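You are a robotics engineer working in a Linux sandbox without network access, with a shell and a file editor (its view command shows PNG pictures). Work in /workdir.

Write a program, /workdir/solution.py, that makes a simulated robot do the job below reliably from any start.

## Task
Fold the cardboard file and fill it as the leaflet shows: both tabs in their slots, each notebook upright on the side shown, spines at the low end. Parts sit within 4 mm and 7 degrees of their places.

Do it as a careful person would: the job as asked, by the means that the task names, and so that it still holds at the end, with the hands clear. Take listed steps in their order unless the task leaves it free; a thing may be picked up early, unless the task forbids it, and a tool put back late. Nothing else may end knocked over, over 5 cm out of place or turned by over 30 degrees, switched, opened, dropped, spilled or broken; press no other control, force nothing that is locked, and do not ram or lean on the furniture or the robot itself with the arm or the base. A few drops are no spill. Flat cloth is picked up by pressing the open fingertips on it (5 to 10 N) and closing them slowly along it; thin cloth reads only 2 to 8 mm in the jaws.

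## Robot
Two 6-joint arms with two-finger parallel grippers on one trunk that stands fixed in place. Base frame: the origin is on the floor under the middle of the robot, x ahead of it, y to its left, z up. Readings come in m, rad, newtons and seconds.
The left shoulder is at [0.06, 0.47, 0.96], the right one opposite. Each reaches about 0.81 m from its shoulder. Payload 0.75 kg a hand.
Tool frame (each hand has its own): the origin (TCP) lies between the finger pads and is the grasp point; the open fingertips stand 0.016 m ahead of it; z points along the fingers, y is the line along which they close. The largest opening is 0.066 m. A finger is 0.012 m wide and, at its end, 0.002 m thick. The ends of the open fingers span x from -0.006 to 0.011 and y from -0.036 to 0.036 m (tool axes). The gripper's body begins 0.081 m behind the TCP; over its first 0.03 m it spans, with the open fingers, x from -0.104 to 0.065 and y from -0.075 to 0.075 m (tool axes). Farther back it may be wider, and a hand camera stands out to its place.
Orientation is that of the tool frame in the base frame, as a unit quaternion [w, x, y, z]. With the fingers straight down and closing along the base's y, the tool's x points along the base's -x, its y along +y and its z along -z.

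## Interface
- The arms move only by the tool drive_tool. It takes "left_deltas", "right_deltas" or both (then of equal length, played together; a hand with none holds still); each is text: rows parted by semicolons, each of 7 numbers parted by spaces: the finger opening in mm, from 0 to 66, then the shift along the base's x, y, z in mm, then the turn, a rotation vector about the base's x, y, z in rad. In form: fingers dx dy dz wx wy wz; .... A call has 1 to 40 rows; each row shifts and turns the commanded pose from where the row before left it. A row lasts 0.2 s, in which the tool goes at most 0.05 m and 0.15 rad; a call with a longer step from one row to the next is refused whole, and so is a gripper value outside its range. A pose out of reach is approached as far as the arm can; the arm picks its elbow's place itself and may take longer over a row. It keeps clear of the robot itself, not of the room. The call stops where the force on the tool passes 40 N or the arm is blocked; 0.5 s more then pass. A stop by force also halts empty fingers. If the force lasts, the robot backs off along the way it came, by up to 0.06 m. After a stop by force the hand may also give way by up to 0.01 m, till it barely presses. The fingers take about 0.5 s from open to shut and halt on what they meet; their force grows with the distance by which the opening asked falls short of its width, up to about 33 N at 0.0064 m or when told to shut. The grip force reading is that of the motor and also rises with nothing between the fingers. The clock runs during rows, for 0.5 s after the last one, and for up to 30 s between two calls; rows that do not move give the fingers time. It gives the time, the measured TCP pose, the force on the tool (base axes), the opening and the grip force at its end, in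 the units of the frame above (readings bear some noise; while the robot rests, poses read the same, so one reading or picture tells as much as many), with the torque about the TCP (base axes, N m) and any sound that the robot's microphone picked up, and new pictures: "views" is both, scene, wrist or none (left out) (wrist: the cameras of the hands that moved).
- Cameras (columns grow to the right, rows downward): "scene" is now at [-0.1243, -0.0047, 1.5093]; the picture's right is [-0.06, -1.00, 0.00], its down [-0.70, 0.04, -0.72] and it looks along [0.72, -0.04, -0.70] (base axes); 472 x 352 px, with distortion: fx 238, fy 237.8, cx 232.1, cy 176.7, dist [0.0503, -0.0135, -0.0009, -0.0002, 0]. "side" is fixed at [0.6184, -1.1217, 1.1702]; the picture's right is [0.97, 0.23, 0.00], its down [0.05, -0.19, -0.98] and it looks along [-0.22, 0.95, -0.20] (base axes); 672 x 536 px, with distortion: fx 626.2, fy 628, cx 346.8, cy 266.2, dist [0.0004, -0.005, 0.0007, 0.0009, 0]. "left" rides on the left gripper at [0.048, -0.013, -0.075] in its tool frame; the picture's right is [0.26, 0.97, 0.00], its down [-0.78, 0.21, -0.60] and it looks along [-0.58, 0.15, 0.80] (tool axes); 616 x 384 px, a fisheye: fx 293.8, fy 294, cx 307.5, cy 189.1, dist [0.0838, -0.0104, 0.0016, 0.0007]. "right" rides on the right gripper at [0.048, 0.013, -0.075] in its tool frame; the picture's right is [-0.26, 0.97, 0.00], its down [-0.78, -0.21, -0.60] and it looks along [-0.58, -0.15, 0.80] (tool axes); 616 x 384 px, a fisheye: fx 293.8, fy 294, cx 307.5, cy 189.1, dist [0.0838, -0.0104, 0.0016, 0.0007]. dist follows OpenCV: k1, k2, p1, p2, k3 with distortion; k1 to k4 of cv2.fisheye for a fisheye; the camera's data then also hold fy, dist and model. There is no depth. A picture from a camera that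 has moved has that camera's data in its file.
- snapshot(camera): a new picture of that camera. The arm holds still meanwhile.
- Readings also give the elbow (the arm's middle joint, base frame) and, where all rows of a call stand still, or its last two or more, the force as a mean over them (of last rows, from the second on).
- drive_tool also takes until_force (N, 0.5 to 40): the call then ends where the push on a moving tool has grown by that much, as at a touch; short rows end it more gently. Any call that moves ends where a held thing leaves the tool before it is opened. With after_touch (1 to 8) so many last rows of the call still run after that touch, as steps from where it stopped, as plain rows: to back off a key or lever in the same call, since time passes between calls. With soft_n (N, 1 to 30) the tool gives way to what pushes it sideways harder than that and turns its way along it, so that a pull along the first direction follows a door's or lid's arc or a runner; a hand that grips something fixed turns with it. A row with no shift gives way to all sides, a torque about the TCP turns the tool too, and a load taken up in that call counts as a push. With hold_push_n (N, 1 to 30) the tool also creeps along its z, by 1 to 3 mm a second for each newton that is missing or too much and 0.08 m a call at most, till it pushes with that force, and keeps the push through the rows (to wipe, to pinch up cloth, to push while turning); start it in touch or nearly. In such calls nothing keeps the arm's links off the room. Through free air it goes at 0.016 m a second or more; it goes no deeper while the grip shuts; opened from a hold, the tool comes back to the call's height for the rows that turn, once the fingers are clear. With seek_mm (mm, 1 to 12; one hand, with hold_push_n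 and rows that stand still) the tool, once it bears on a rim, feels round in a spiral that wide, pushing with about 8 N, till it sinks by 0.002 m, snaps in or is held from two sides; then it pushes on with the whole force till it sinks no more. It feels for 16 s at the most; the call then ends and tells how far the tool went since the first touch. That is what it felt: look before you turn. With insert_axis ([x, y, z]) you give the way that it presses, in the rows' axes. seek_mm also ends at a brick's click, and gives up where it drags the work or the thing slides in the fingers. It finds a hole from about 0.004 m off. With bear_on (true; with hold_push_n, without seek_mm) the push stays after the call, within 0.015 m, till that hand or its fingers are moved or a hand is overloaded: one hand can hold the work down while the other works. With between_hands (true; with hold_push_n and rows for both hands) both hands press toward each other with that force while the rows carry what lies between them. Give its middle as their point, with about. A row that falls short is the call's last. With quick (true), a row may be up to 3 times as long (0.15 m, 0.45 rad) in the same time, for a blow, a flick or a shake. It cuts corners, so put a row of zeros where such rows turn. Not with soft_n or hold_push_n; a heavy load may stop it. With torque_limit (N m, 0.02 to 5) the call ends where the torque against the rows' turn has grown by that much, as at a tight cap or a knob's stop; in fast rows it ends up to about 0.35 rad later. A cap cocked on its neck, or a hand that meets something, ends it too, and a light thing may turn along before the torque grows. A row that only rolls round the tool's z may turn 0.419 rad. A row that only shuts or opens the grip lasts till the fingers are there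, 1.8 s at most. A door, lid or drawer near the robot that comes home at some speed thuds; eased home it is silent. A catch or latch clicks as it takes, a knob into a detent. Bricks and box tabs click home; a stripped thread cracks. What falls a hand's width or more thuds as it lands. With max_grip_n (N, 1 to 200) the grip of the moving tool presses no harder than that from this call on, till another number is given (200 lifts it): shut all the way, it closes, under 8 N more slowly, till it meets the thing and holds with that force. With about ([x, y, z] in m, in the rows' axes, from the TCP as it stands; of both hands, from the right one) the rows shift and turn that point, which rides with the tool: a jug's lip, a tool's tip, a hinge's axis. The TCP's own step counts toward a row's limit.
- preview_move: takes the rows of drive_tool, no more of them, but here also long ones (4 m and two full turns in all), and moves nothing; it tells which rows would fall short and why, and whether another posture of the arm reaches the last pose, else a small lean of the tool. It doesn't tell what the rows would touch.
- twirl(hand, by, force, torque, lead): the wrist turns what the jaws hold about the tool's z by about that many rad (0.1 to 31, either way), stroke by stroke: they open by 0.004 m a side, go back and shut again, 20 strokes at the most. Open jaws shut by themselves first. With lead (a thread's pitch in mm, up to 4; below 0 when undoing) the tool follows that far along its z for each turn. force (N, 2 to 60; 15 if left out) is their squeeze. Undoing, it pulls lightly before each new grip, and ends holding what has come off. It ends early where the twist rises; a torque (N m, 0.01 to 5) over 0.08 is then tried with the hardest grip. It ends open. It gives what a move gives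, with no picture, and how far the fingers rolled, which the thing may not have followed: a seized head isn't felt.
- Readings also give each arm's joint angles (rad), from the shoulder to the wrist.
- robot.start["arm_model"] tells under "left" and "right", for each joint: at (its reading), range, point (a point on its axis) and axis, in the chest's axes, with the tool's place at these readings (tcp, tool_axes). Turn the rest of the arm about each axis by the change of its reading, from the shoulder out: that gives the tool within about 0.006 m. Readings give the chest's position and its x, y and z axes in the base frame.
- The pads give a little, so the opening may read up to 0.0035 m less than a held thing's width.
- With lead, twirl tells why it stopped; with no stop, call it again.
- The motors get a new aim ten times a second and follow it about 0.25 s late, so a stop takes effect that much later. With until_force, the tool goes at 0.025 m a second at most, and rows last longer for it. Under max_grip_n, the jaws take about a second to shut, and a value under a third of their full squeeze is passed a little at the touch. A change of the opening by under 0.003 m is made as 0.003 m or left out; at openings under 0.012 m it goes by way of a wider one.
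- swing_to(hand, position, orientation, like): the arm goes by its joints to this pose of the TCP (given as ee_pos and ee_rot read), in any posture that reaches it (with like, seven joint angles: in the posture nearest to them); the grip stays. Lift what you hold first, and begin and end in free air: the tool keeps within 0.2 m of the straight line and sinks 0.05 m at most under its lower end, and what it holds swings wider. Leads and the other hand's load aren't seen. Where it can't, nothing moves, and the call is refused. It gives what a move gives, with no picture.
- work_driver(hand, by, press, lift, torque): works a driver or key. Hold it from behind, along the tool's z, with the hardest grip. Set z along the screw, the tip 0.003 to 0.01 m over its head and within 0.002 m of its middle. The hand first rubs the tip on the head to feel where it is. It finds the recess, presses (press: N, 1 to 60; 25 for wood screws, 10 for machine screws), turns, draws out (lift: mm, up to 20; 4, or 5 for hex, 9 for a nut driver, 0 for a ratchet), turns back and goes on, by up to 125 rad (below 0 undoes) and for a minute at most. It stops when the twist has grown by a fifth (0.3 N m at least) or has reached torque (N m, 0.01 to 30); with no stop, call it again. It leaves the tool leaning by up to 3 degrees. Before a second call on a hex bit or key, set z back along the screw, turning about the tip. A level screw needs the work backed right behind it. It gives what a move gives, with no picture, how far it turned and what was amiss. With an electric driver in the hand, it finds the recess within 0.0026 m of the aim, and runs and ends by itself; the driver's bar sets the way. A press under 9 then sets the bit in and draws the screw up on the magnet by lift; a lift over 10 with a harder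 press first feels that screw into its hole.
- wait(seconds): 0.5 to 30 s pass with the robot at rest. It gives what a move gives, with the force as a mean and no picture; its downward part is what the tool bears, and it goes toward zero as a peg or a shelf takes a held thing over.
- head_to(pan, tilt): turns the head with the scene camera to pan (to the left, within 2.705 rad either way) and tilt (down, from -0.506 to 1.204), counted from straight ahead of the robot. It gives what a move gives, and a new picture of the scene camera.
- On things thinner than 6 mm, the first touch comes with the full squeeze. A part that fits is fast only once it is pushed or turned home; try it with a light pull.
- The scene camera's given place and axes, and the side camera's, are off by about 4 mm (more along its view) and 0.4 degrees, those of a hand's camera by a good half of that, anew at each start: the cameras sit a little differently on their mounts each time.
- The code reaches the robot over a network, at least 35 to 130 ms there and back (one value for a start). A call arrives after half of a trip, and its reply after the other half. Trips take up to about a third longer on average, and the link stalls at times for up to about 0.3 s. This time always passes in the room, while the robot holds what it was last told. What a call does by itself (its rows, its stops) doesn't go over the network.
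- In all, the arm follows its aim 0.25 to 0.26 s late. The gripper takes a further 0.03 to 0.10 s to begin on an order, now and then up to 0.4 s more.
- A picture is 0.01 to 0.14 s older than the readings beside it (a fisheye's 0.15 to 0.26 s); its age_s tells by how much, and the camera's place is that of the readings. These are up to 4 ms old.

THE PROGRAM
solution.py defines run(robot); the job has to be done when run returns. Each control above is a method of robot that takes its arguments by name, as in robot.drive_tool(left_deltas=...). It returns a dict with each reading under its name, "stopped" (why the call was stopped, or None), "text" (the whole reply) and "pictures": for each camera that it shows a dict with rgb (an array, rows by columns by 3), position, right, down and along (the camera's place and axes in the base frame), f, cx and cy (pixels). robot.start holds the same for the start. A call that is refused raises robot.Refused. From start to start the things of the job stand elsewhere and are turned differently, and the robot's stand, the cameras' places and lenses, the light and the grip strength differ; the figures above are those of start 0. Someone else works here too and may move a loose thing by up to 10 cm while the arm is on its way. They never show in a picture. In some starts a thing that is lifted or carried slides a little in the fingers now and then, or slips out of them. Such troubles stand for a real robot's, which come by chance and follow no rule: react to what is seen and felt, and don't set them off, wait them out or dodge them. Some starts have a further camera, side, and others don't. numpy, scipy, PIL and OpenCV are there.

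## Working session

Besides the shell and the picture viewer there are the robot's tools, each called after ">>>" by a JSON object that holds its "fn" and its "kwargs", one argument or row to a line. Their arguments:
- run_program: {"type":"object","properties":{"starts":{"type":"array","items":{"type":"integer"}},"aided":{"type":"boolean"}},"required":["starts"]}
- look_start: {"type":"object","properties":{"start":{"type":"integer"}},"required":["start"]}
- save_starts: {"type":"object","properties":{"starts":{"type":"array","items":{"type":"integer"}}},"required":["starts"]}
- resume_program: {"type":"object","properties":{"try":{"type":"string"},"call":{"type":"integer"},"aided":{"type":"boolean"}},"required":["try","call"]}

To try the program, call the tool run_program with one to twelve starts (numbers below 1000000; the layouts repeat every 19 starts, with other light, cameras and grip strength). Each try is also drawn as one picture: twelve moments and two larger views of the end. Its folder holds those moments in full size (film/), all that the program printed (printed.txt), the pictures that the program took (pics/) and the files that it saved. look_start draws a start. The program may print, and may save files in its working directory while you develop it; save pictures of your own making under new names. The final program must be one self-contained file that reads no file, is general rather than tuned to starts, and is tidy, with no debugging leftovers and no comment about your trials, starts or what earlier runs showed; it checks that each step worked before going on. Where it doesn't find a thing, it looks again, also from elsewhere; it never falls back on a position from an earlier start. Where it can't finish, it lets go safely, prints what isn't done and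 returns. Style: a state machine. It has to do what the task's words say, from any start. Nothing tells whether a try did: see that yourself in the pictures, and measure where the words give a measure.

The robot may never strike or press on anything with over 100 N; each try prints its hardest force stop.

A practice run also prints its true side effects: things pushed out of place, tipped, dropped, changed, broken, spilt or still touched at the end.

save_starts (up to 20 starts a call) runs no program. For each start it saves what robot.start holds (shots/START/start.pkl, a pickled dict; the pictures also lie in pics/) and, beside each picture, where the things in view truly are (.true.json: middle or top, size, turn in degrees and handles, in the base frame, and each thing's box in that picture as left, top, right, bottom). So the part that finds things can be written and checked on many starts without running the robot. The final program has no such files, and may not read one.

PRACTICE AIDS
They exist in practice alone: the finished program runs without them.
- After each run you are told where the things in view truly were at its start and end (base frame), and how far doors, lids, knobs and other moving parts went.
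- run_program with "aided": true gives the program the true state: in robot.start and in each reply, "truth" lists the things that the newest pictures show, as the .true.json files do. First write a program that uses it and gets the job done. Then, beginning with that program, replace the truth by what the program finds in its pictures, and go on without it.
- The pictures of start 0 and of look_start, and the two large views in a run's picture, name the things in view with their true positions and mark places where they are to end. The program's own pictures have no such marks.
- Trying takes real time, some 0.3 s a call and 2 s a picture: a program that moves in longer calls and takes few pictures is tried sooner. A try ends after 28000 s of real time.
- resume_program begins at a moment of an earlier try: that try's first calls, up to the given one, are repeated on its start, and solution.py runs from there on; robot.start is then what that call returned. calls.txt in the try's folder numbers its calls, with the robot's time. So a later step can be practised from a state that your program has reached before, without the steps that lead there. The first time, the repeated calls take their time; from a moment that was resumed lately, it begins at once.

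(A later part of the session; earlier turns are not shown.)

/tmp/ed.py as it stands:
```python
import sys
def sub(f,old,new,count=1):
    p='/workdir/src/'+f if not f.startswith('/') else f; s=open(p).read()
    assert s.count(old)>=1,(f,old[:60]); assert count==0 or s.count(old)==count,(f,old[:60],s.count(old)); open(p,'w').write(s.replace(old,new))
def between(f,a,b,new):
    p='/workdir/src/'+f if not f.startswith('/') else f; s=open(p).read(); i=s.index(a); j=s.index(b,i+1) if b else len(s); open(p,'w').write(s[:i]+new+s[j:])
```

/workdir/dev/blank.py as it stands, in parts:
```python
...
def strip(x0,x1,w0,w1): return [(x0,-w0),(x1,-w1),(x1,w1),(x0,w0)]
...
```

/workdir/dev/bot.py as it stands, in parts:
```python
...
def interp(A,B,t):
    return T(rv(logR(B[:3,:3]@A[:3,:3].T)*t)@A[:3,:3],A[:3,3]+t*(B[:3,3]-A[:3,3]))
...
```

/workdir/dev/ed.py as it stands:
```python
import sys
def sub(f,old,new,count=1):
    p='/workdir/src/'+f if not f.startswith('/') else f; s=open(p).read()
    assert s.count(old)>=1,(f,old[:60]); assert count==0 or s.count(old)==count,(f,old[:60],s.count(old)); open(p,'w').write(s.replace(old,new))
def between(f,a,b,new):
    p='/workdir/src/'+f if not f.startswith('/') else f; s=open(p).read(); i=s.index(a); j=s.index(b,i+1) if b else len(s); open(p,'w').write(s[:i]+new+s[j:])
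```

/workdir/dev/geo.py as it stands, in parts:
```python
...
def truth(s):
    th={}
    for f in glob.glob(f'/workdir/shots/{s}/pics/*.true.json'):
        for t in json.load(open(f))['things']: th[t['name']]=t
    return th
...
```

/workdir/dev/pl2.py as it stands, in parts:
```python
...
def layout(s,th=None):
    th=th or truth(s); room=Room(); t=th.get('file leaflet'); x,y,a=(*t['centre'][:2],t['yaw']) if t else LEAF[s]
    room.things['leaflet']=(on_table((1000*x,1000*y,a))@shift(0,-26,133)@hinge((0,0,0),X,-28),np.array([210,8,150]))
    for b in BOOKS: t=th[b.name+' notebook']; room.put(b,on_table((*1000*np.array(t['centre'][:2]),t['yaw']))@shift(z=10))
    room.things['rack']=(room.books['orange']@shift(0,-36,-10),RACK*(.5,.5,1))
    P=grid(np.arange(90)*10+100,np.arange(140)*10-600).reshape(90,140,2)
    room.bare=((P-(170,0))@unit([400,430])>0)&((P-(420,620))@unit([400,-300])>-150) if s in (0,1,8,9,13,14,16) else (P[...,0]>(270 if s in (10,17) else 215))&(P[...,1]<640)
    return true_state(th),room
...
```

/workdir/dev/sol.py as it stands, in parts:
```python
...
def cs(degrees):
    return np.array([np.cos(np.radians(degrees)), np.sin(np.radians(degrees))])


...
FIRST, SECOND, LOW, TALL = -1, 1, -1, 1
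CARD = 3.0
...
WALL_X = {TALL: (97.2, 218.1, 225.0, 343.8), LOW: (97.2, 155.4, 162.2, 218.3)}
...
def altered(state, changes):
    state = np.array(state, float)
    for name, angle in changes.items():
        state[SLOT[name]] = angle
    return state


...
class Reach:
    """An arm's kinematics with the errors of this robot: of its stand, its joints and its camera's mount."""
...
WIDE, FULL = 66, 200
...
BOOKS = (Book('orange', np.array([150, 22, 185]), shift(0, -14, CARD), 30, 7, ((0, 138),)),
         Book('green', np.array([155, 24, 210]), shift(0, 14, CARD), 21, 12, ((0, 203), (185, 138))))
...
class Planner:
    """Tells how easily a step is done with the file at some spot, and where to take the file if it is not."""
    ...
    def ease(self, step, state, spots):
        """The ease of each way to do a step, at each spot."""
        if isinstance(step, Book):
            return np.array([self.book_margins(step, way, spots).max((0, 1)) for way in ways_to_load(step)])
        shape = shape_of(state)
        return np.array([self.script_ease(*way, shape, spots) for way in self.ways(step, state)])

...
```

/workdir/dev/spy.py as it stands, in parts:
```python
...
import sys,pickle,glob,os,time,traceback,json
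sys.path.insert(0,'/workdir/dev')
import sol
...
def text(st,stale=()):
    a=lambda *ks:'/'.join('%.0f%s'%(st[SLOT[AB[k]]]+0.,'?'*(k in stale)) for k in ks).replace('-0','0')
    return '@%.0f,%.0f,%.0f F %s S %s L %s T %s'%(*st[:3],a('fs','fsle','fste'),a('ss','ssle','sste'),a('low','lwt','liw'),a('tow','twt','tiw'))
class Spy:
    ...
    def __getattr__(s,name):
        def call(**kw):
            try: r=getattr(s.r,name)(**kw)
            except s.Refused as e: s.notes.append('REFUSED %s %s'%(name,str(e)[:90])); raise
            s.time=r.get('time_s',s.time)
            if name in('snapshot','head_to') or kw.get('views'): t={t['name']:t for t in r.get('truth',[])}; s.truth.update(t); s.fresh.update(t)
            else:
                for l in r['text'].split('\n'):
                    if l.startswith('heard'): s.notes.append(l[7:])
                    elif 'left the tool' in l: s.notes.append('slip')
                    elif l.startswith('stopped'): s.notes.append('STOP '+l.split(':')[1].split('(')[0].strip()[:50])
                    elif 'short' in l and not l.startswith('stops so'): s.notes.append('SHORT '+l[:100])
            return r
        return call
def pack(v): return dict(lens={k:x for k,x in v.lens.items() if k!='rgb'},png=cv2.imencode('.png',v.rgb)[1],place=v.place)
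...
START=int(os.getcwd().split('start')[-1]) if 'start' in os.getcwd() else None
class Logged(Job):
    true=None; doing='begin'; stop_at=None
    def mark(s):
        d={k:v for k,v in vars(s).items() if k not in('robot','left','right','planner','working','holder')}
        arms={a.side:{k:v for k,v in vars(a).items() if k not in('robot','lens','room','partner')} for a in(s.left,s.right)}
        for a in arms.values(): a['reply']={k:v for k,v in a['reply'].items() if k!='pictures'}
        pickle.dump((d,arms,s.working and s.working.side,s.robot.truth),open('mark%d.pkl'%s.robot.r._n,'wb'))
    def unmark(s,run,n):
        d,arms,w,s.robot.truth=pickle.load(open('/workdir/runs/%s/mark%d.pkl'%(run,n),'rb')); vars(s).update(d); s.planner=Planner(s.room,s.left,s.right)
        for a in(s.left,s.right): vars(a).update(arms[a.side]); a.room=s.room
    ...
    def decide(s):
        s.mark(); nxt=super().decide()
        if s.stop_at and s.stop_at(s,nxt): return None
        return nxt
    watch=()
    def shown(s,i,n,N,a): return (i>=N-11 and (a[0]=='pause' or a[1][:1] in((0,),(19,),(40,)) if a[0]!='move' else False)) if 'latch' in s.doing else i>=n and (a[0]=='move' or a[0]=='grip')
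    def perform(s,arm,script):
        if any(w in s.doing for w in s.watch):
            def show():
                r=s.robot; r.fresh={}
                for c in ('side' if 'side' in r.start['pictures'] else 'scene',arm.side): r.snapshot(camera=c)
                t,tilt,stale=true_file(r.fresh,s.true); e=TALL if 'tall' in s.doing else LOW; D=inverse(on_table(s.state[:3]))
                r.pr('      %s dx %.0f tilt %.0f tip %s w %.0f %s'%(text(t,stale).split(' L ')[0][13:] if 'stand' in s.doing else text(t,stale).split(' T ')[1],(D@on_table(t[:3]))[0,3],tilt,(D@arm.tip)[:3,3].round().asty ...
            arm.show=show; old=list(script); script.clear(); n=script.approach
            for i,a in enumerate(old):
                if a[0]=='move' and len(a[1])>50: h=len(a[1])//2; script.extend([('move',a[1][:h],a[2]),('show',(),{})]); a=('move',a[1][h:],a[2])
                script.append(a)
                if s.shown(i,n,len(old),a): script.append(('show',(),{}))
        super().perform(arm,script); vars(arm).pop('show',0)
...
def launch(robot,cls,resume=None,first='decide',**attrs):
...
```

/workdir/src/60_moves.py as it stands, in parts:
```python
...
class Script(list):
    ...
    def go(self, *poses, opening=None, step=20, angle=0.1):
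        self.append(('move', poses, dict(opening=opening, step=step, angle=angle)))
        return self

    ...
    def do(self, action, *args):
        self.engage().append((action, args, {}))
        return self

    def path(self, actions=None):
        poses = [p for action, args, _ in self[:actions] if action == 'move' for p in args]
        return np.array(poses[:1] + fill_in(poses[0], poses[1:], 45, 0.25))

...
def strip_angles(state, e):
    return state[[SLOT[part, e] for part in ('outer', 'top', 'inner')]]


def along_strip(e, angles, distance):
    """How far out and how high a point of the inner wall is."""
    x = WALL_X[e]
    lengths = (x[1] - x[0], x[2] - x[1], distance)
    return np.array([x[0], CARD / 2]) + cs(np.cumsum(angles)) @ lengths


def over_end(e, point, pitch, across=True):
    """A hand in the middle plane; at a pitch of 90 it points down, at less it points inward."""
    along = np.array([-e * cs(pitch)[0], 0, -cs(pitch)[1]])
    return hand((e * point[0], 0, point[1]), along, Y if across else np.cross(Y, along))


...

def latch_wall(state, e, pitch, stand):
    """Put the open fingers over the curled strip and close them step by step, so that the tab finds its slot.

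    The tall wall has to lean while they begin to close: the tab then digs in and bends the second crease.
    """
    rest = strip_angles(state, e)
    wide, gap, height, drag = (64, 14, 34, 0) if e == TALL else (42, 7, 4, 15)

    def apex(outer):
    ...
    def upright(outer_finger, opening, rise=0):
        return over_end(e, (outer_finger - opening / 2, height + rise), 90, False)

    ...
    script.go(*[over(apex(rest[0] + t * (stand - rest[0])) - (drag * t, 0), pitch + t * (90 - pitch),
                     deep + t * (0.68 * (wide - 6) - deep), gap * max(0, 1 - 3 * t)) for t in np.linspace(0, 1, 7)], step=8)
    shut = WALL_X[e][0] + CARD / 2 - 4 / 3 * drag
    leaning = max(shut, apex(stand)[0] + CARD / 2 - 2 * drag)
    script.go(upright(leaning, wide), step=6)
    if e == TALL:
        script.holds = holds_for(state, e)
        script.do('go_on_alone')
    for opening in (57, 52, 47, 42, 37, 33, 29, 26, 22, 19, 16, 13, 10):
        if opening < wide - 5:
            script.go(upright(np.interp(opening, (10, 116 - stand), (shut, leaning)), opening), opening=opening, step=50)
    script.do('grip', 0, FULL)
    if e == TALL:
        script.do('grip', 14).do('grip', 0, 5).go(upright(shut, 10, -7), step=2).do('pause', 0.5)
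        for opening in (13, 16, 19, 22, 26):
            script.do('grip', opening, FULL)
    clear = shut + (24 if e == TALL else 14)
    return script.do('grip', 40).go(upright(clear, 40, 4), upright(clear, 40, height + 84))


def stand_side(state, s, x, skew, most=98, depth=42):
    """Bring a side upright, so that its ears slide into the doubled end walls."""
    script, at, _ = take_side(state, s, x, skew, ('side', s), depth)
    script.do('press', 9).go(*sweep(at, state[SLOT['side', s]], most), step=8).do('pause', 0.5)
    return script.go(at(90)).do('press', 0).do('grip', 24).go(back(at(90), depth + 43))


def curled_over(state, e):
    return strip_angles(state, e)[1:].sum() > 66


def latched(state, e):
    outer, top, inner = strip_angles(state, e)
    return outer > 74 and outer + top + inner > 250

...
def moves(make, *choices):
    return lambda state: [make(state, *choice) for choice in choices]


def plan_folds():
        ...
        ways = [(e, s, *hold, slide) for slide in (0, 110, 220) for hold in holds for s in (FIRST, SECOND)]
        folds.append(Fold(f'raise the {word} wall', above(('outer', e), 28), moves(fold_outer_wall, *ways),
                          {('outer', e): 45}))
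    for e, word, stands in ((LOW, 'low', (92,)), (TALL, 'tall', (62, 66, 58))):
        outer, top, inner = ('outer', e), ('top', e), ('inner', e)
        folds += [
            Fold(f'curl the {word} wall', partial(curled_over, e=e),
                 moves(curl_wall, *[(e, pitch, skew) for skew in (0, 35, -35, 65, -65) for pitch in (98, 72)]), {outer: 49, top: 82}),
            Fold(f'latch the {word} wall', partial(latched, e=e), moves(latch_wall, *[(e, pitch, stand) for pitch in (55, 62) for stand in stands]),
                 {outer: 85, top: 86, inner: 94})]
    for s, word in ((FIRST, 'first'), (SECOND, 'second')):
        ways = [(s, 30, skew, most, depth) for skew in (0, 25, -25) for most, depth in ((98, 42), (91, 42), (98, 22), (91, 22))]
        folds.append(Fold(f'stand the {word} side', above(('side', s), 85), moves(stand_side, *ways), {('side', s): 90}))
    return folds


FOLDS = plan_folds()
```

```bash
cd /workdir; cat > dev/e1.py <<'EOF'
import sys; sys.path.insert(0,'/workdir/dev')
from ed import *
f='60_moves.py'
sub(f,"def latch_wall(state, e, pitch, stand):","def latch_wall(state, e, pitch, stand, finish='A'):")
between(f,"    for opening in (57, 52, 47,","def stand_side(",'''    for opening in (57, 52, 47, 42, 37, 33, 29, 26, 22, 19, 16, 13, 10):
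        if opening < wide - 5 and (finish in 'AB' or opening > 25):
            script.go(upright(np.interp(opening, (10, 116 - stand), (shut, leaning)), opening), opening=opening, step=50)

    def astride(outer, opening, low=0):
        point = (WALL_X[e][0], CARD / 2) + (height - low) * cs(outer) + (opening - CARD) / 2 * cs(outer + 90)
        return over_end(e, point, outer, False)

    if finish in 'CD':
        script.go(astride(72, 26), step=6, angle=0.06)
        for opening in (22, 19, 16, 13):
            script.go(astride(72, opening), opening=opening)
    script.do('grip', 0, FULL)
    if finish == 'B':
        script.do('grip', 14).do('grip', 0, 5).go(upright(shut, 10, -7), step=2).do('pause', 0.5)
        for opening in (13, 16, 19, 22, 26):
            script.do('grip', opening, FULL)
    if finish in 'CD':
        script.do('press', 8).go(astride(82, 10), astride(94, 10), step=4, angle=0.05).do('pause', 0.5)
        if finish == 'D':
            script.do('grip', 13).do('grip', 0, FULL)
        script.do('press', 0)
    return script.do('grip', 40).go(upright(shut + 14, 40, 4), upright(shut + 14, 40, height + 84))


''')
sub(f,"moves(latch_wall, *[(e, pitch, stand) for pitch in (55, 62) for stand in stands])","moves(latch_wall, *[(e, 55, stands[0], finish) for finish in ('ABCD' if e == TALL else 'A')])")
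f='/workdir/dev/spy.py'
between(f,"            if name in('snapshot','head_to') or kw.get('views')","            return r\n","""            if name in('snapshot','head_to') or kw.get('views'): t={t['name']:t for t in r.get('truth',[])}; s.truth.update(t); s.fresh.update(t)
            for l in r['text'].split('\\n'):
                if l.startswith('heard'): s.notes.append(l[7:])
                elif 'left the tool' in l: s.notes.append('slip')
                elif l.startswith('stopped'): s.notes.append('STOP '+l.split(':')[1].split('(')[0].strip()[:50])
                elif 'short' in l and not l.startswith('stops so') and name=='drive_tool': s.notes.append('SHORT '+l[:100])
""")
sub(f,"else text(t,stale).split(' T ')[1],","else text(t,stale).split(' T ')[1]+' foot %.1f %.1f'%tuple(along_strip(1,strip_angles(t,1),118.8)),")
between(f,"    def shown(","    def perform(","""    def shown(s,i,n,N,a):
        if 'latch' in s.doing: return a[0]=='pause' or a[0]=='grip' and a[1][0] in(0,13,14,19,40) or a[0]=='move' and i>n and a[2]['opening']==26
        return i>=n and (a[0]=='move' or a[0]=='grip')
    def decide_on(s): pass
""")
sub(f,"        s.mark(); nxt=super().decide()\n","""        for f in FOLDS[-2:]:
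            if s.tries[f.name]>=s.stands and not f.done(s.state): sol.FOLDS[sol.FOLDS.index(f)]=f._replace(done=lambda st:True)
        nxt=super().decide()
""")
sub(f,"    true=None; doing='begin'","    stands=9; true=None; doing='begin'")
EOF
python3 dev/e1.py; python3 dev/build.py
cat > solution.py <<'EOF'
import sys; sys.path.insert(0,'/workdir/dev')
from spy import *
ORDER={17:[1,0,2,0,0],13:[2,2,0,0,0],6:[3,3,0,0,0],2:[2,3,0,0,0]}
S1={17:[0,3],13:[1,3],6:[2,3],2:[3,3]}
def run(robot): launch(robot,Aided,watch=('stand 2','stand second','latch tall'),stands=2,MOST_TRIES=5,MOST_TROUBLES=4,force={'latch the tall wall':ORDER[START],'stand the first side':[1,3],'stand the second side':S1[START]})
EOF
cat > dev/t1.py <<'EOF'
import sys; sys.path.insert(0,'/workdir/dev')
from spy import *
from pl2 import layout
from geo import truth
_,room=layout(17,truth(17))
class A: pass
l,r=A(),A()
for a,s,p in((l,'left',r),(r,'right',l)): a.reach=Reach(s); a.room=room; a.partner=p
P=Planner(room,l,r)
st=np.r_[448,181,130,np.zeros(12)]
for f in FOLDS[:15]: st=altered(st,f.result)
for f in FOLDS[15:]:
    print(f.name,P.ease(f,st,st[None,:3])[:,0].round(2).tolist()); st=altered(st,f.result)
for b in BOOKS: print(b.name,P.ease(b,st,st[None,:3])[:,0].round(2).tolist())
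EOF
python3 dev/t1.py
```

```text
latch the tall wall [0.12, 0.12, 0.12, 0.12, -0.25, -0.25, -0.25, -0.25]
stand the first side [0.22, 0.28, 0.22, 0.28, -0.25, -0.25, -0.25, -0.25, 0.29, 0.38, 0.33, 0.44]
stand the second side [0.39, 0.39, 0.66, 0.66, -0.43, -0.07, -0.32, -0.04, -0.04, -0.02, 0.25, 0.27]
orange [-0.05, -0.05, -0.05, -0.05, -0.05, -0.05, -0.05, -0.05, -1.0, -1.0, -1.0, -1.0, -1.0, -1.0]
green [-0.05, -0.05, -0.05, -0.05, -0.05, -0.05, -0.05, -0.05, -0.05, -0.05, -0.05, -0.05, -0.05, -0.05, -0.05, -0.05, -1.0, -1.0, -1.0, -1.0, -1.0, -1.0, -1.0, -1.0, -1.0, -1.0, -1.0, -1.0]
```

>>> {"fn": "run_program", "kwargs": {
  "starts": [17,13,6,2],
  "aided": true
}}

```text
start 17: the program ran to its end; ended at 1076 s after 601 calls; force stops 0; side effects: none; picture: runs/077_start17/film.png
truly, at the start (base frame, m): cardboard file middle [0.476, 0.315, 0.741], turned -85.0 degrees; orange notebook middle [0.462, -0.075, 0.842], turned -27.0 degrees; green notebook middle [0.429, -0.139, 0.855], turned -27.0 degrees; cardboard file first side tall ear middle [0.395, 0.2, 0.741], turned to 0.0 degrees (shut 90.0, open 0.0); cardboard file first side middle [0.395, 0.297, 0.741], turned to -0.0 degrees (shut 90.0, open 0.0); blue plug middle [0.532, -0.529, 0.746], turned 0.0 degrees; cardboard file tall outer wall middle [0.489, 0.158, 0.741], turned to 0.0 degrees (shut 90.0, open 0.0); cardboard file first side low ear middle [0.408, 0.417, 0.741], turned to 0.0 degrees (shut 90.0, open 0.0); cardboard file tall wall top middle [0.495, 0.094, 0.741], turned to -0.0 degrees (shut 90.0, open 0.0); green plug middle [0.63, -0.527, 0.746], turned 0.0 degrees; cardboard file second side middle [0.558, 0.311, 0.741], turned to -0.0 degrees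 (shut 90.0, open 0.0); cardboard file low outer wall middle [0.465, 0.441, 0.741], turned to 0.0 degrees (shut 90.0, open 0.0); cardboard file second side tall ear middle [0.574, 0.216, 0.741], turned to 0.0 degrees (shut 90.0, open 0.0); cardboard file low wall top middle [0.462, 0.474, 0.741], turned to -0.0 degrees (shut 90.0, open 0.0); cardboard file second side low ear middle [0.525, 0.427, 0.741], turned to 0.0 degrees (shut 90.0, open 0.0); cardboard file tall inner wall middle [0.5, 0.032, 0.741], turned to -0.0 degrees (shut 90.0, open 0.0)
truly, at the end (base frame, m): cardboard file middle [0.381, 0.098, 0.741], turned 40.0 degrees; orange notebook middle [0.391, 0.089, 0.835], turned 39.0 degrees; green notebook middle [0.366, 0.106, 0.848], turned 40.0 degrees; blue plug middle [0.532, -0.529, 0.746], turned 0.0 degrees; cardboard file tall wall top middle [0.454, 0.158, 0.862], turned to 94.8 degrees (shut 90.0, open 0.0); green plug middle [0.63, -0.527, 0.746], turned 0.0 degrees; cardboard file second side tall ear middle [0.433, 0.183, 0.801], turned to 88.8 degrees (shut 90.0, open 0.0); cardboard file tall outer wall middle [0.456, 0.16, 0.802], turned to 89.5 degrees (shut 90.0, open 0.0); cardboard file tall inner wall middle [0.451, 0.156, 0.803], turned to 84.9 degrees (shut 90.0, open 0.0); green plug middle [0.682, -0.535, 0.746], turned 0.0 degrees
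truly, parts that move: cardboard file first side tall ear turns from 90 (shut) to 0 (open) degrees: 0 at the start, 0 to 110.1 on the way, 88.8 at the end; cardboard file first side turns from 90 (shut) to 0 (open) degrees: -0 at the start, -0 to 95.5 on the way, 78.8 at the end; cardboard file tall outer wall turns from 90 (shut) to 0 (open) degrees: 0 at the start, -1.4 to 89.8 on the way, 89.5 at the end; cardboard file first side low ear turns from 90 (shut) to 0 (open) degrees: 0 at the start, 0 to 135.7 on the way, 88.7 at the end; cardboard file tall wall top turns from 90 (shut) to 0 (open) degrees: -0 at the start, -0 to 156.7 on the way, 94.8 at the end; cardboard file second side turns from 90 (shut) to 0 (open) degrees: -0 at the start, -0 to 95.6 on the way, 76.1 at the end; cardboard file low outer wall turns from 90 (shut) to 0 (open) degrees: 0 at the start, -2.1 to 102.9 on the way, 89.2 at the end; cardboard file second side tall ear turns from 90 (shut) to 0 (open) degrees: 0 at the start, 0 to 110 on the way, 88.8 at the end

start 13: the program ran to its end; ended at 1039 s after 511 calls; force stops 1, the hardest at 40 N; side effects: none; picture: runs/077_start13/film.png
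truly, at the start (base frame, m): cardboard file middle [0.403, 0.194, 0.741], turned -73.0 degrees; orange notebook middle [0.687, -0.124, 0.842], turned 24.0 degrees; green notebook middle [0.716, -0.19, 0.855], turned 24.0 degrees; cardboard file first side middle [0.328, 0.159, 0.741], turned to -0.0 degrees (shut 90.0, open 0.0); cardboard file first side tall ear middle [0.348, 0.065, 0.741], turned to 0.0 degrees (shut 90.0, open 0.0); cardboard file tall outer wall middle [0.449, 0.043, 0.741], turned to 0.0 degrees (shut 90.0, open 0.0); cardboard file first side low ear middle [0.316, 0.279, 0.741], turned to 0.0 degrees (shut 90.0, open 0.0); cardboard file second side middle [0.484, 0.206, 0.741], turned to -0.0 degrees (shut 90.0, open 0.0); cardboard file second side tall ear middle [0.52, 0.117, 0.741], turned to 0.0 degrees (shut 90.0, open 0.0); cardboard file low outer wall middle [0.366, 0.315, 0.741], turned to 0.0 degrees (shut 90.0, open 0.0); cardboard file tall inner wall middle [0.485, -0.078, 0.741], turned to -0.0 degrees (shut 90.0, open 0.0); cardboard file tall wall top middle [0.467, -0.019, 0.741], turned to -0.0 degrees (shut 90.0, open 0.0); cardboard file second side low ear middle [0.428, 0.313, 0.741], turned to 0.0 degrees (shut 90.0, open 0.0); cardboard file low wall top middle [0.357, 0.346, 0.741], turned to -0.0 degrees (shut 90.0, open 0.0); cardboard file low inner wall middle [0.348, 0.376, 0.741], turned to -0.0 degrees (shut 90.0, open 0.0); notebook rack middle [0.701, -0.157, 0.775], turned -66.0 degrees
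truly, at the end (base frame, m): cardboard file middle [0.452, 0.057, 0.741], turned 120.0 degrees; orange notebook middle [0.687, -0.124, 0.842], turned 24.0 degrees; green notebook middle [0.716, -0.19, 0.855], turned 24.0 degrees; cardboard file second side tall ear middle [0.346, 0.113, 0.791], turned to 57.7 degrees (shut 90.0, open 0.0); cardboard file tall wall top middle [0.365, 0.209, 0.833], turned to 96.8 degrees (shut 90.0, open 0.0); cardboard file tall inner wall middle [0.393, 0.161, 0.808], turned to 62.9 degrees (shut 90.0, open 0.0); cardboard file second side middle [0.388, 0.034, 0.777], turned to 45.5 degrees (shut 90.0, open 0.0); cardboard file tall outer wall middle [0.384, 0.177, 0.787], turned to 47.9 degrees (shut 90.0, open 0.0); cardboard file first side tall ear middle [0.459, 0.177, 0.79], turned to 57.5 degrees (shut 90.0, open 0.0); cardboard file low wall top middle [0.502, -0.03, 0.8], turned to 83.6 degrees (shut 90.0, open 0.0); cardboard file second side low ear middle [0.464, -0.046, 0.77], turned to 84.0 degrees (shut 90.0, open 0.0); cardboard file first side middle [0.505, 0.1, 0.776], turned to 43.9 degrees (shut 90.0, open 0.0); cardboard file low inner wall middle [0.498, -0.024, 0.772], turned to 95.6 degrees (shut 90.0, open 0.0); cardboard file low outer wall middle [0.502, -0.03, 0.771], turned to 83.9 degrees (shut 90.0, open 0.0); cardboard file first side low ear middle [0.536, -0.005, 0.77], turned to 84.0 degrees (shut 90.0, open 0.0)
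truly, parts that move: cardboard file first side turns from 90 (shut) to 0 (open) degrees: -0 at the start, -0 to 95.4 on the way, 43.9 at the end; cardboard file first side tall ear turns from 90 (shut) to 0 (open) degrees: 0 at the start, 0 to 108.7 on the way, 57.5 at the end; cardboard file tall outer wall turns from 90 (shut) to 0 (open) degrees: 0 at the start, -1.7 to 91.1 on the way, 47.9 at the end; cardboard file first side low ear turns from 90 (shut) to 0 (open) degrees: 0 at the start, 0 to 135.3 on the way, 84 at the end; cardboard file second side turns from 90 (shut) to 0 (open) degrees: -0 at the start, -0 to 95.4 on the way, 45.5 at the end; cardboard file second side tall ear turns from 90 (shut) to 0 (open) degrees: 0 at the start, 0 to 108.8 on the way, 57.7 at the end; cardboard file low outer wall turns from 90 (shut) to 0 (open) degrees: 0 at the start, -0.8 to 105.4 on the way, 83.9 at the end; cardboard file tall inner wall turns from 90 (shut) to 0 (open) degrees: -0 at the start, -0.4 to 110.5 on the way, 62.9 at the end
Trouble: the hand met something on its way to the card
Trouble: no room to latch the tall wall
Trouble: no room to latch the tall wall
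Trouble: no room to latch the tall wall
Trouble: no room to latch the tall wall

start 6: the program ran to its end; ended at 1108 s after 649 calls; force stops 0; side effects: none; picture: runs/077_start6/film.png
truly, at the start (base frame, m): cardboard file middle [0.438, 0.364, 0.741], turned -109.0 degrees; orange notebook middle [0.391, -0.088, 0.842], turned -34.0 degrees; green notebook middle [0.35, -0.148, 0.855], turned -34.0 degrees; notebook rack middle [0.37, -0.118, 0.775], turned -124.0 degrees; cardboard file tall inner wall middle [0.344, 0.096, 0.741], turned to -0.0 degrees (shut 90.0, open 0.0); cardboard file first side middle [0.357, 0.38, 0.741], turned to -0.0 degrees (shut 90.0, open 0.0); cardboard file second side middle [0.511, 0.327, 0.741], turned to -0.0 degrees (shut 90.0, open 0.0); cardboard file first side low ear middle [0.418, 0.485, 0.741], turned to 0.0 degrees (shut 90.0, open 0.0); cardboard file tall wall top middle [0.365, 0.155, 0.741], turned to -0.0 degrees (shut 90.0, open 0.0); cardboard file low outer wall middle [0.479, 0.484, 0.741], turned to 0.0 degrees (shut 90.0, open 0.0); cardboard file second side low ear middle [0.528, 0.447, 0.741], turned to 0.0 degrees (shut 90.0, open 0.0); cardboard file first side tall ear middle [0.317, 0.292, 0.741], turned to 0.0 degrees (shut 90.0, open 0.0); cardboard file low wall top middle [0.49, 0.515, 0.741], turned to -0.0 degrees (shut 90.0, open 0.0); cardboard file second side tall ear middle [0.487, 0.233, 0.741], turned to 0.0 degrees (shut 90.0, open 0.0); cardboard file tall outer wall middle [0.386, 0.215, 0.741], turned to 0.0 degrees (shut 90.0, open 0.0); cardboard file low inner wall middle [0.5, 0.544, 0.741], turned to -0.0 degrees (shut 90.0, open 0.0)
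truly, at the end (base frame, m): cardboard file middle [0.469, 0.066, 0.741], turned 19.0 degrees; orange notebook middle [0.487, 0.059, 0.835], turned 19.0 degrees; green notebook middle [0.468, 0.082, 0.848], turned 19.0 degrees; blue plug middle [0.532, -0.529, 0.746], turned 0.0 degrees; green plug middle [0.63, -0.527, 0.746], turned 0.0 degrees; green plug middle [0.682, -0.535, 0.746], turned 0.0 degrees
truly, parts that move: cardboard file tall inner wall turns from 90 (shut) to 0 (open) degrees: -0 at the start, -0 to 111.4 on the way, 85.2 at the end; cardboard file first side turns from 90 (shut) to 0 (open) degrees: -0 at the start, -0 to 95.4 on the way, 86.5 at the end; cardboard file second side turns from 90 (shut) to 0 (open) degrees: -0 at the start, -0 to 95.5 on the way, 46.8 at the end; cardboard file first side low ear turns from 90 (shut) to 0 (open) degrees: 0 at the start, 0 to 136.5 on the way, 88.9 at the end; cardboard file tall wall top turns from 90 (shut) to 0 (open) degrees: -0 at the start, -0 to 156.7 on the way, 94.8 at the end; cardboard file low outer wall turns from 90 (shut) to 0 (open) degrees: 0 at the start, -1.1 to 103.7 on the way, 89.3 at the end; cardboard file second side low ear turns from 90 (shut) to 0 (open) degrees: 0 at the start, 0 to 136.6 on the way, 88.6 at the end; cardboard file first side tall ear turns from 90 (shut) to 0 (open) degrees: 0 at the start, 0 to 110.9 on the way, 89 at the end

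start 2: the program ran to its end; ended at 1223 s after 651 calls; force stops 0; side effects: none; picture: runs/077_start2/film.png
truly, at the start (base frame, m): cardboard file middle [0.435, 0.309, 0.741], turned -102.0 degrees; orange notebook middle [0.467, -0.107, 0.842], turned 20.0 degrees; green notebook middle [0.492, -0.174, 0.855], turned 20.0 degrees; blue plug middle [0.482, -0.579, 0.746], turned 0.0 degrees; cardboard file first side tall ear middle [0.325, 0.223, 0.741], turned to 0.0 degrees (shut 90.0, open 0.0); cardboard file first side middle [0.353, 0.315, 0.741], turned to -0.0 degrees (shut 90.0, open 0.0); cardboard file tall outer wall middle [0.402, 0.155, 0.741], turned to 0.0 degrees (shut 90.0, open 0.0); cardboard file tall wall top middle [0.389, 0.092, 0.741], turned to -0.0 degrees (shut 90.0, open 0.0); green plug middle [0.58, -0.577, 0.746], turned 0.0 degrees; cardboard file second side tall ear middle [0.501, 0.186, 0.741], turned to 0.0 degrees (shut 90.0, open 0.0); cardboard file second side middle [0.512, 0.281, 0.741], turned to -0.0 degrees (shut 90.0, open 0.0); cardboard file first side low ear middle [0.4, 0.426, 0.741], turned to 0.0 degrees (shut 90.0, open 0.0); cardboard file tall inner wall middle [0.376, 0.031, 0.741], turned to -0.0 degrees (shut 90.0, open 0.0); cardboard file low outer wall middle [0.461, 0.433, 0.741], turned to 0.0 degrees (shut 90.0, open 0.0); green plug middle [0.632, -0.585, 0.746], turned 0.0 degrees; cardboard file second side low ear middle [0.514, 0.402, 0.741], turned to 0.0 degrees (shut 90.0, open 0.0)
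truly, at the end (base frame, m): cardboard file middle [0.34, 0.002, 0.741], turned 100.0 degrees; orange notebook middle [0.357, 0.005, 0.835], turned 100.0 degrees; green notebook middle [0.328, 0.0, 0.848], turned 100.0 degrees; blue plug middle [0.482, -0.579, 0.746], turned 0.0 degrees; green plug middle [0.58, -0.577, 0.746], turned 0.0 degrees; green plug middle [0.632, -0.585, 0.746], turned 0.0 degrees
truly, parts that move: cardboard file first side tall ear turns from 90 (shut) to 0 (open) degrees: 0 at the start, 0 to 110.9 on the way, 89 at the end; cardboard file first side turns from 90 (shut) to 0 (open) degrees: -0 at the start, -0 to 95.1 on the way, 76.8 at the end; cardboard file tall outer wall turns from 90 (shut) to 0 (open) degrees: 0 at the start, -1.2 to 91.2 on the way, 89.7 at the end; cardboard file tall wall top turns from 90 (shut) to 0 (open) degrees: -0 at the start, -0.2 to 156.9 on the way, 83.8 at the end; cardboard file second side tall ear turns from 90 (shut) to 0 (open) degrees: 0 at the start, 0 to 109.5 on the way, 89 at the end; cardboard file second side turns from 90 (shut) to 0 (open) degrees: -0 at the start, -0 to 95.5 on the way, 88.5 at the end; cardboard file first side low ear turns from 90 (shut) to 0 (open) degrees: 0 at the start, 0 to 135.9 on the way, 88.9 at the end; cardboard file tall inner wall turns from 90 (shut) to 0 (open) degrees: -0 at the start, -0.1 to 97.7 on the way, 95.9 at the end
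```

```bash
cd /workdir; dev/o . "curl tall" | cut -c1-150 | sed -E 's/tip //; s/tilt /t/'
```

```text
077_start13
 77 crease 1 low ear:2(0.36) @403,192,-73 F 0/31/0 S 0/0/0 L 0/0/0 T 0/0/0? STOP the force on the tool passed its limit at 40 N RECOVER
 440 curl tall:2(0.43) @423,100,120 F 44/84/58 S 46/84/58 L 84/84/96 T 44/84/2 
 80/95/80 foot 81.2 6.3 dx 7 t0 [107 -1 34] w 25 slip slip
 68/107/71 foot 86.2 6.2 dx 0 t1 [105 -1 35] w 13 
 90/70/110 foot 90.9 6.0 dx 1 t0 [95 -1 36] w 9 
 70/97/82 foot 87.5 6.4 dx -24 t0 [93 -1 36] w 40 
 494 latch tall:2(0.28) @452,57,120 F 44/84/58 S 46/84/58 L 84/84/96 T 48/97/63 
 500 (look) @452,57,120 F 44/84/58 S 46/84/58 L 84/84/96 T 48/97/63 RECOVER
 506 (look) @452,57,120 F 44/84/58 S 46/84/58 L 84/84/96 T 48/97/63 RECOVER
 512 (look) @452,57,120 F 44/84/58 S 46/84/58 L 84/84/96 T 48/97/63 RECOVER
END (look) sim 1039 real 1314
      4 Trouble: no room to latch the tall wall
      1 Trouble: the hand met something on its way to the card
077_start17
 415 curl tall:2(0.40) @443,176,129 F 46/84/58 S 44/84/58 L 84/83/96 T 45/84/2 
 82/101/72 foot 76.8 6.2 dx 10 t0 [106 0 35] w 25 slip
 88/78/103 foot 91.2 5.3 dx -4 t3 [94 -1 36] w 9 slip
 83/86/94 foot 90.1 5.1 dx -6 t0 [94 -1 36] w 14 
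 84/87/93 foot 90.4 4.6 dx -4 t0 [94 -1 36] w 11 click
 86/95/85 foot 90.5 3.5 dx -7 t1 [91 -1 33] w 9 
 82/95/84 foot 90.0 3.9 dx -8 t0 [91 -1 34] w 14 
 82/95/84 foot 89.8 4.0 dx -9 t0 [91 -2 33] w 20 
 82/95/84 foot 89.8 4.0 dx -9 t0 [91 -2 33] w 40 
 481 latch tall:1(0.27) @451,171,129 F 46/84/82 S 44/84/82 L 84/83/96 T 82/95/84 
 500 stand 1 side:1(-0.25) @452,169,129 F 87/89/89 S 44/89/89 L 89/83/96 T 90/95/85 
 F 87/89/89 S 44/89/89 dx -0 t1 [31 81 46] w 2 
 F 81/89/89 S 91/89/89 dx -0 t2 [31 27 69] w 3 
 F 80/89/89 S 91/89/89 dx -1 t1 [30 29 67] w 2 
 F 80/89/89 S 90/89/89 dx -1 t0 [30 31 68] w 24 
 F 80/89/89 S 90/89/89 dx -1 t0 [ 30 31 151] w 24 
 529 stand 2 side:0(0.40) @453,169,128 F 80/89/89 S 90/89/89 L 90/83/96 T 90/95/85 
 547 stand 1 side:3(0.69) @451,169,128 F 81/89/89 S 90/89/89 L 90/83/96 T 90/95/85 
 561 slide l [380 100 40] @381,98,40 F 79/89/89 S 89/89/89 L 90/83/96 T 90/95/85 
 582 orange:10(0.42) @381,98,40 F 79/89/89 S 89/89/89 L 90/83/96 T 90/95/85 
 orange [ 2.03 -13.14 2.5 ] yaw -1 t0
 600 green:14(0.50) @381,98,40 F 79/89/89 S 76/89/89 L 89/83/96 T 90/95/85 
 orange [ 1.97 -13.07 2.5 ] yaw -1 t0
 green [-6.39 15.99 3. ] yaw 0 t0
END (look) sim 1076 real 1296
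077_start2
 51 begin @435,309,-102 F 0/0/0 S 0/0/0 L 0/0/0 T 0/0/0? REFUSED swing_to it found no way there; nothing moved
 447 curl tall:2(0.41) @446,176,130 F 46/84/59 S 44/84/58 L 84/83/96 T 45/84/2 
 80/97/78 foot 79.9 6.3 dx 6 t0 [106 -1 35] w 25 
 70/103/74 foot 85.8 6.3 dx -3 t0 [101 -2 36] w 12 
 91/83/97 foot 90.7 4.3 dx -1 t0 [92 -2 36] w 8 click
 81/83/96 foot 90.1 5.6 dx -24 t0 [90 -2 37] w 40 
 503 latch tall:2(0.27) @465,164,130 F 45/84/81 S 44/84/81 L 84/84/96 T 81/84/96 
 521 stand 1 side:1(-0.25) @465,163,131 F 86/89/89 S 44/88/89 L 89/84/96 T 90/84/96 
 F 86/89/89 S 44/88/89 dx 0 t0 [30 94 61] w 2 
 F 80/89/89 S 87/89/89 dx 1 t0 [31 32 87] w 2 
 F 80/89/89 S 87/89/89 dx 1 t0 [31 31 87] w 2 
 F 79/89/89 S 87/89/89 dx 1 t0 [30 31 88] w 24 
 F 79/89/89 S 87/89/89 dx 1 t0 [ 30 31 151] w 24 
 551 stand 2 side:3(0.54) @469,167,130 F 79/89/89 S 87/89/89 L 89/84/96 T 90/84/96 
 570 stand 1 side:3(0.62) @469,167,130 F 89/89/89 S 80/89/89 L 90/84/96 T 90/84/96 
 F 89/89/89 S 80/89/89 dx 0 t0 [29 45 89] w 2 
 F 80/89/89 S 89/89/89 dx 0 t0 [30 32 89] w 2 
 F 80/89/89 S 89/89/89 dx 0 t0 [30 31 89] w 2 
 F 79/89/89 S 89/89/89 dx 0 t0 [30 31 89] w 24 
 F 79/89/89 S 89/89/89 dx 0 t0 [ 30 31 151] w 24 
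 598 stand 2 side:3(0.68) @471,169,130 F 79/89/89 S 89/89/89 L 90/84/96 T 90/84/96 
 612 slide l [340 0 100] @340,2,100 F 77/89/89 S 89/89/89 L 89/84/96 T 90/84/96 
 631 orange:2(0.40) @340,2,100 F 77/89/89 S 88/89/89 L 89/84/96 T 90/84/96 
 orange [ 0.19 -17.26 2.5 ] yaw 0 t0
 650 green:6(0.44) @340,2,100 F 77/89/89 S 88/89/89 L 89/84/96 T 90/84/96 
 orange [ 0.19 -17.26 2.5 ] yaw 0 t0
 green [ 0.1 12.17 3. ] yaw 0 t0
END (look) sim 1223 real 1468
077_start6
 433 curl tall:6(0.42) @425,178,130 F 45/84/58 S 44/84/57 L 84/85/94 T 44/83/2 
 81/98/76 foot 79.1 6.3 dx 7 t0 [106 0 35] w 25 slip slip
 69/108/69 foot 85.3 6.3 dx 1 t0 [105 0 34] w 14 
 91/68/111 foot 88.6 6.1 dx 1 t0 [94 0 35] w 11 
 87/88/92 foot 90.9 4.2 dx -4 t0 [94 0 35] w 14 click
 89/88/93 foot 91.0 4.0 dx -1 t0 [94 0 35] w 9 
 81/88/92 foot 89.9 5.0 dx -15 t0 [91 0 35] w 40 
 494 latch tall:3(0.24) @439,170,130 F 45/84/81 S 43/84/81 L 84/86/94 T 81/89/91 
 512 stand 1 side:1(0.27) @435,166,131 F 84/89/89 S 43/88/89 L 89/86/94 T 90/89/91 
 531 stand 1 side:3(0.70) @437,165,131 F 88/89/89 S 43/89/89 L 89/86/94 T 90/89/91 
 547 slide l [420 60 20] @429,56,21 F 88/89/89 S 43/89/89 L 89/86/94 T 90/89/91 
 87/89/89 S 43/89/89 dx -0 t0 [30 94 61] w 2 
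 87/89/89 S 46/89/89 dx -2 t0 [28 88 62] w 3 SHORT left hand out of reach, approached as far as the arm can: row 4 (row 4: joint 6 at its end 
 87/89/89 S 46/89/89 dx -2 t0 [28 88 62] w 3 SHORT left hand out of reach, approached as far as the arm can: row 1 (row 1: joint 6 at its end 
 87/89/89 S 47/89/89 dx -1 t0 [31 83 69] w 24 
 87/89/89 S 47/89/89 dx -1 t0 [30 83 69] w 24 SHORT left hand out of reach, approached as far as the arm can: row 1 (row 1: joint 6 at its end
 577 stand 2 side:2(-1.00) @426,67,19 F 87/89/89 S 47/89/89 L 89/86/94 T 90/89/91 TILT 47 
 87/89/89 S 47/89/89 dx 0 t47 [33 88 66] w 0 
 87/89/89 S 47/89/89 dx 1 t0 [28 36 75] w 0 
 87/89/89 S 47/89/89 dx 1 t0 [27 37 70] w 0 
 87/89/89 S 47/89/89 dx 1 t0 [29 34 83] w 24 
 87/89/89 S 47/89/89 dx 1 t0 [ 30 31 153] w 24 
 607 stand 2 side:3(0.48) @431,54,17 F 87/89/89 S 47/89/89 L 89/86/94 T 90/89/91 
 628 orange:10(0.42) @412,51,16 F 87/89/89 S 47/89/89 L 89/86/94 T 90/89/91 
 orange [ 0.96 -12.76 2.5 ] yaw -0 t0
 648 green:16(0.46) @469,66,19 F 86/89/89 S 47/89/89 L 89/86/94 T 90/95/85 
 orange [ 14.38 -12.94 2.5 ] yaw -0 t0
 green [ 4.11 15.07 3. ] yaw -0 t0
END (look) sim 1108 real 1324
```

```bash
cd /workdir; grep -l "stand" runs/0[5-7]*/out.txt | head -20; grep -h -B2 -A1 "stand" runs/071_*/out.txt | sed -E 's/ +/ /g' | cut -c1-150 | head -24; sed -n 1,8p runs/077_start13/out.txt | sed -E 's/ +/ /g' | cut -c1-170
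```

```text
runs/071_start17/out.txt
runs/075_start13/out.txt
runs/075_start17/out.txt
runs/075_start2/out.txt
runs/075_start6/out.txt
runs/077_start17/out.txt
runs/077_start2/out.txt
runs/077_start6/out.txt
 85/84/95 T 89/83/97 dx -20 tilt 0 tip [75 -2 40] w 8 
 154 latch tall wall:0(0.64) @423,498,-121 F 47/85/83 S 47/85/83 L 85/84/95 T 83/83/97 
 171 stand first side:0(0.47) @428,495,-121 F 84/89/89 S 47/88/89 L 89/84/95 T 90/83/97 
 187 stand first side:1(0.89) @430,496,-121 F 90/89/89 S 47/89/89 L 90/85/95 T 90/83/97 
 203 stand second side:2(0.32) @423,496,-125 F 89/89/89 S 79/89/89 L 90/85/95 T 90/83/97 
 219 stand second side:0(0.80) @424,498,-125 F 78/89/89 S 90/89/89 L 90/85/95 T 90/83/97 
END (look) sim 817 real 509
 47 begin @403,194,-73 F 0/0/0 S 0/0/0 L 0/0/0 T 0/0/0? 
 64 lift first low ear:0(0.50) @403,192,-73 F 0/32/0 S 0/0/0 L 0/0/0 T 0/0/0 
 77 crease first low ear:2(0.36) @403,192,-73 F 0/31/0 S 0/0/0 L 0/0/0 T 0/0/0? STOP the force on the tool passed its limit at 40 N RECOVER
 97 crease first low ear:2(0.37) @402,192,-73 F 0/73/0 S 0/0/0 L 0/0/0 T 0/0/0 
 115 slide l [ 360 300 -100] @363,298,-99 F 0/73/0 S 1/0/0 L 1/0/-1 T 0/0/0? 
 132 lift first side:0(0.38) @362,299,-99 F 21/73/0 S 1/0/0 L 0/0/-1 T 0/0/0 
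 152 crease first tall ear:1(0.31) @368,294,-101 F 20/73/58 S 0/0/0 L 1/0/0 T 0/0/0 
 169 lift second low ear:0(0.41) @363,277,-101 F 20/73/57 S 0/29/0 L 0/0/0 T 0/0/0 
```

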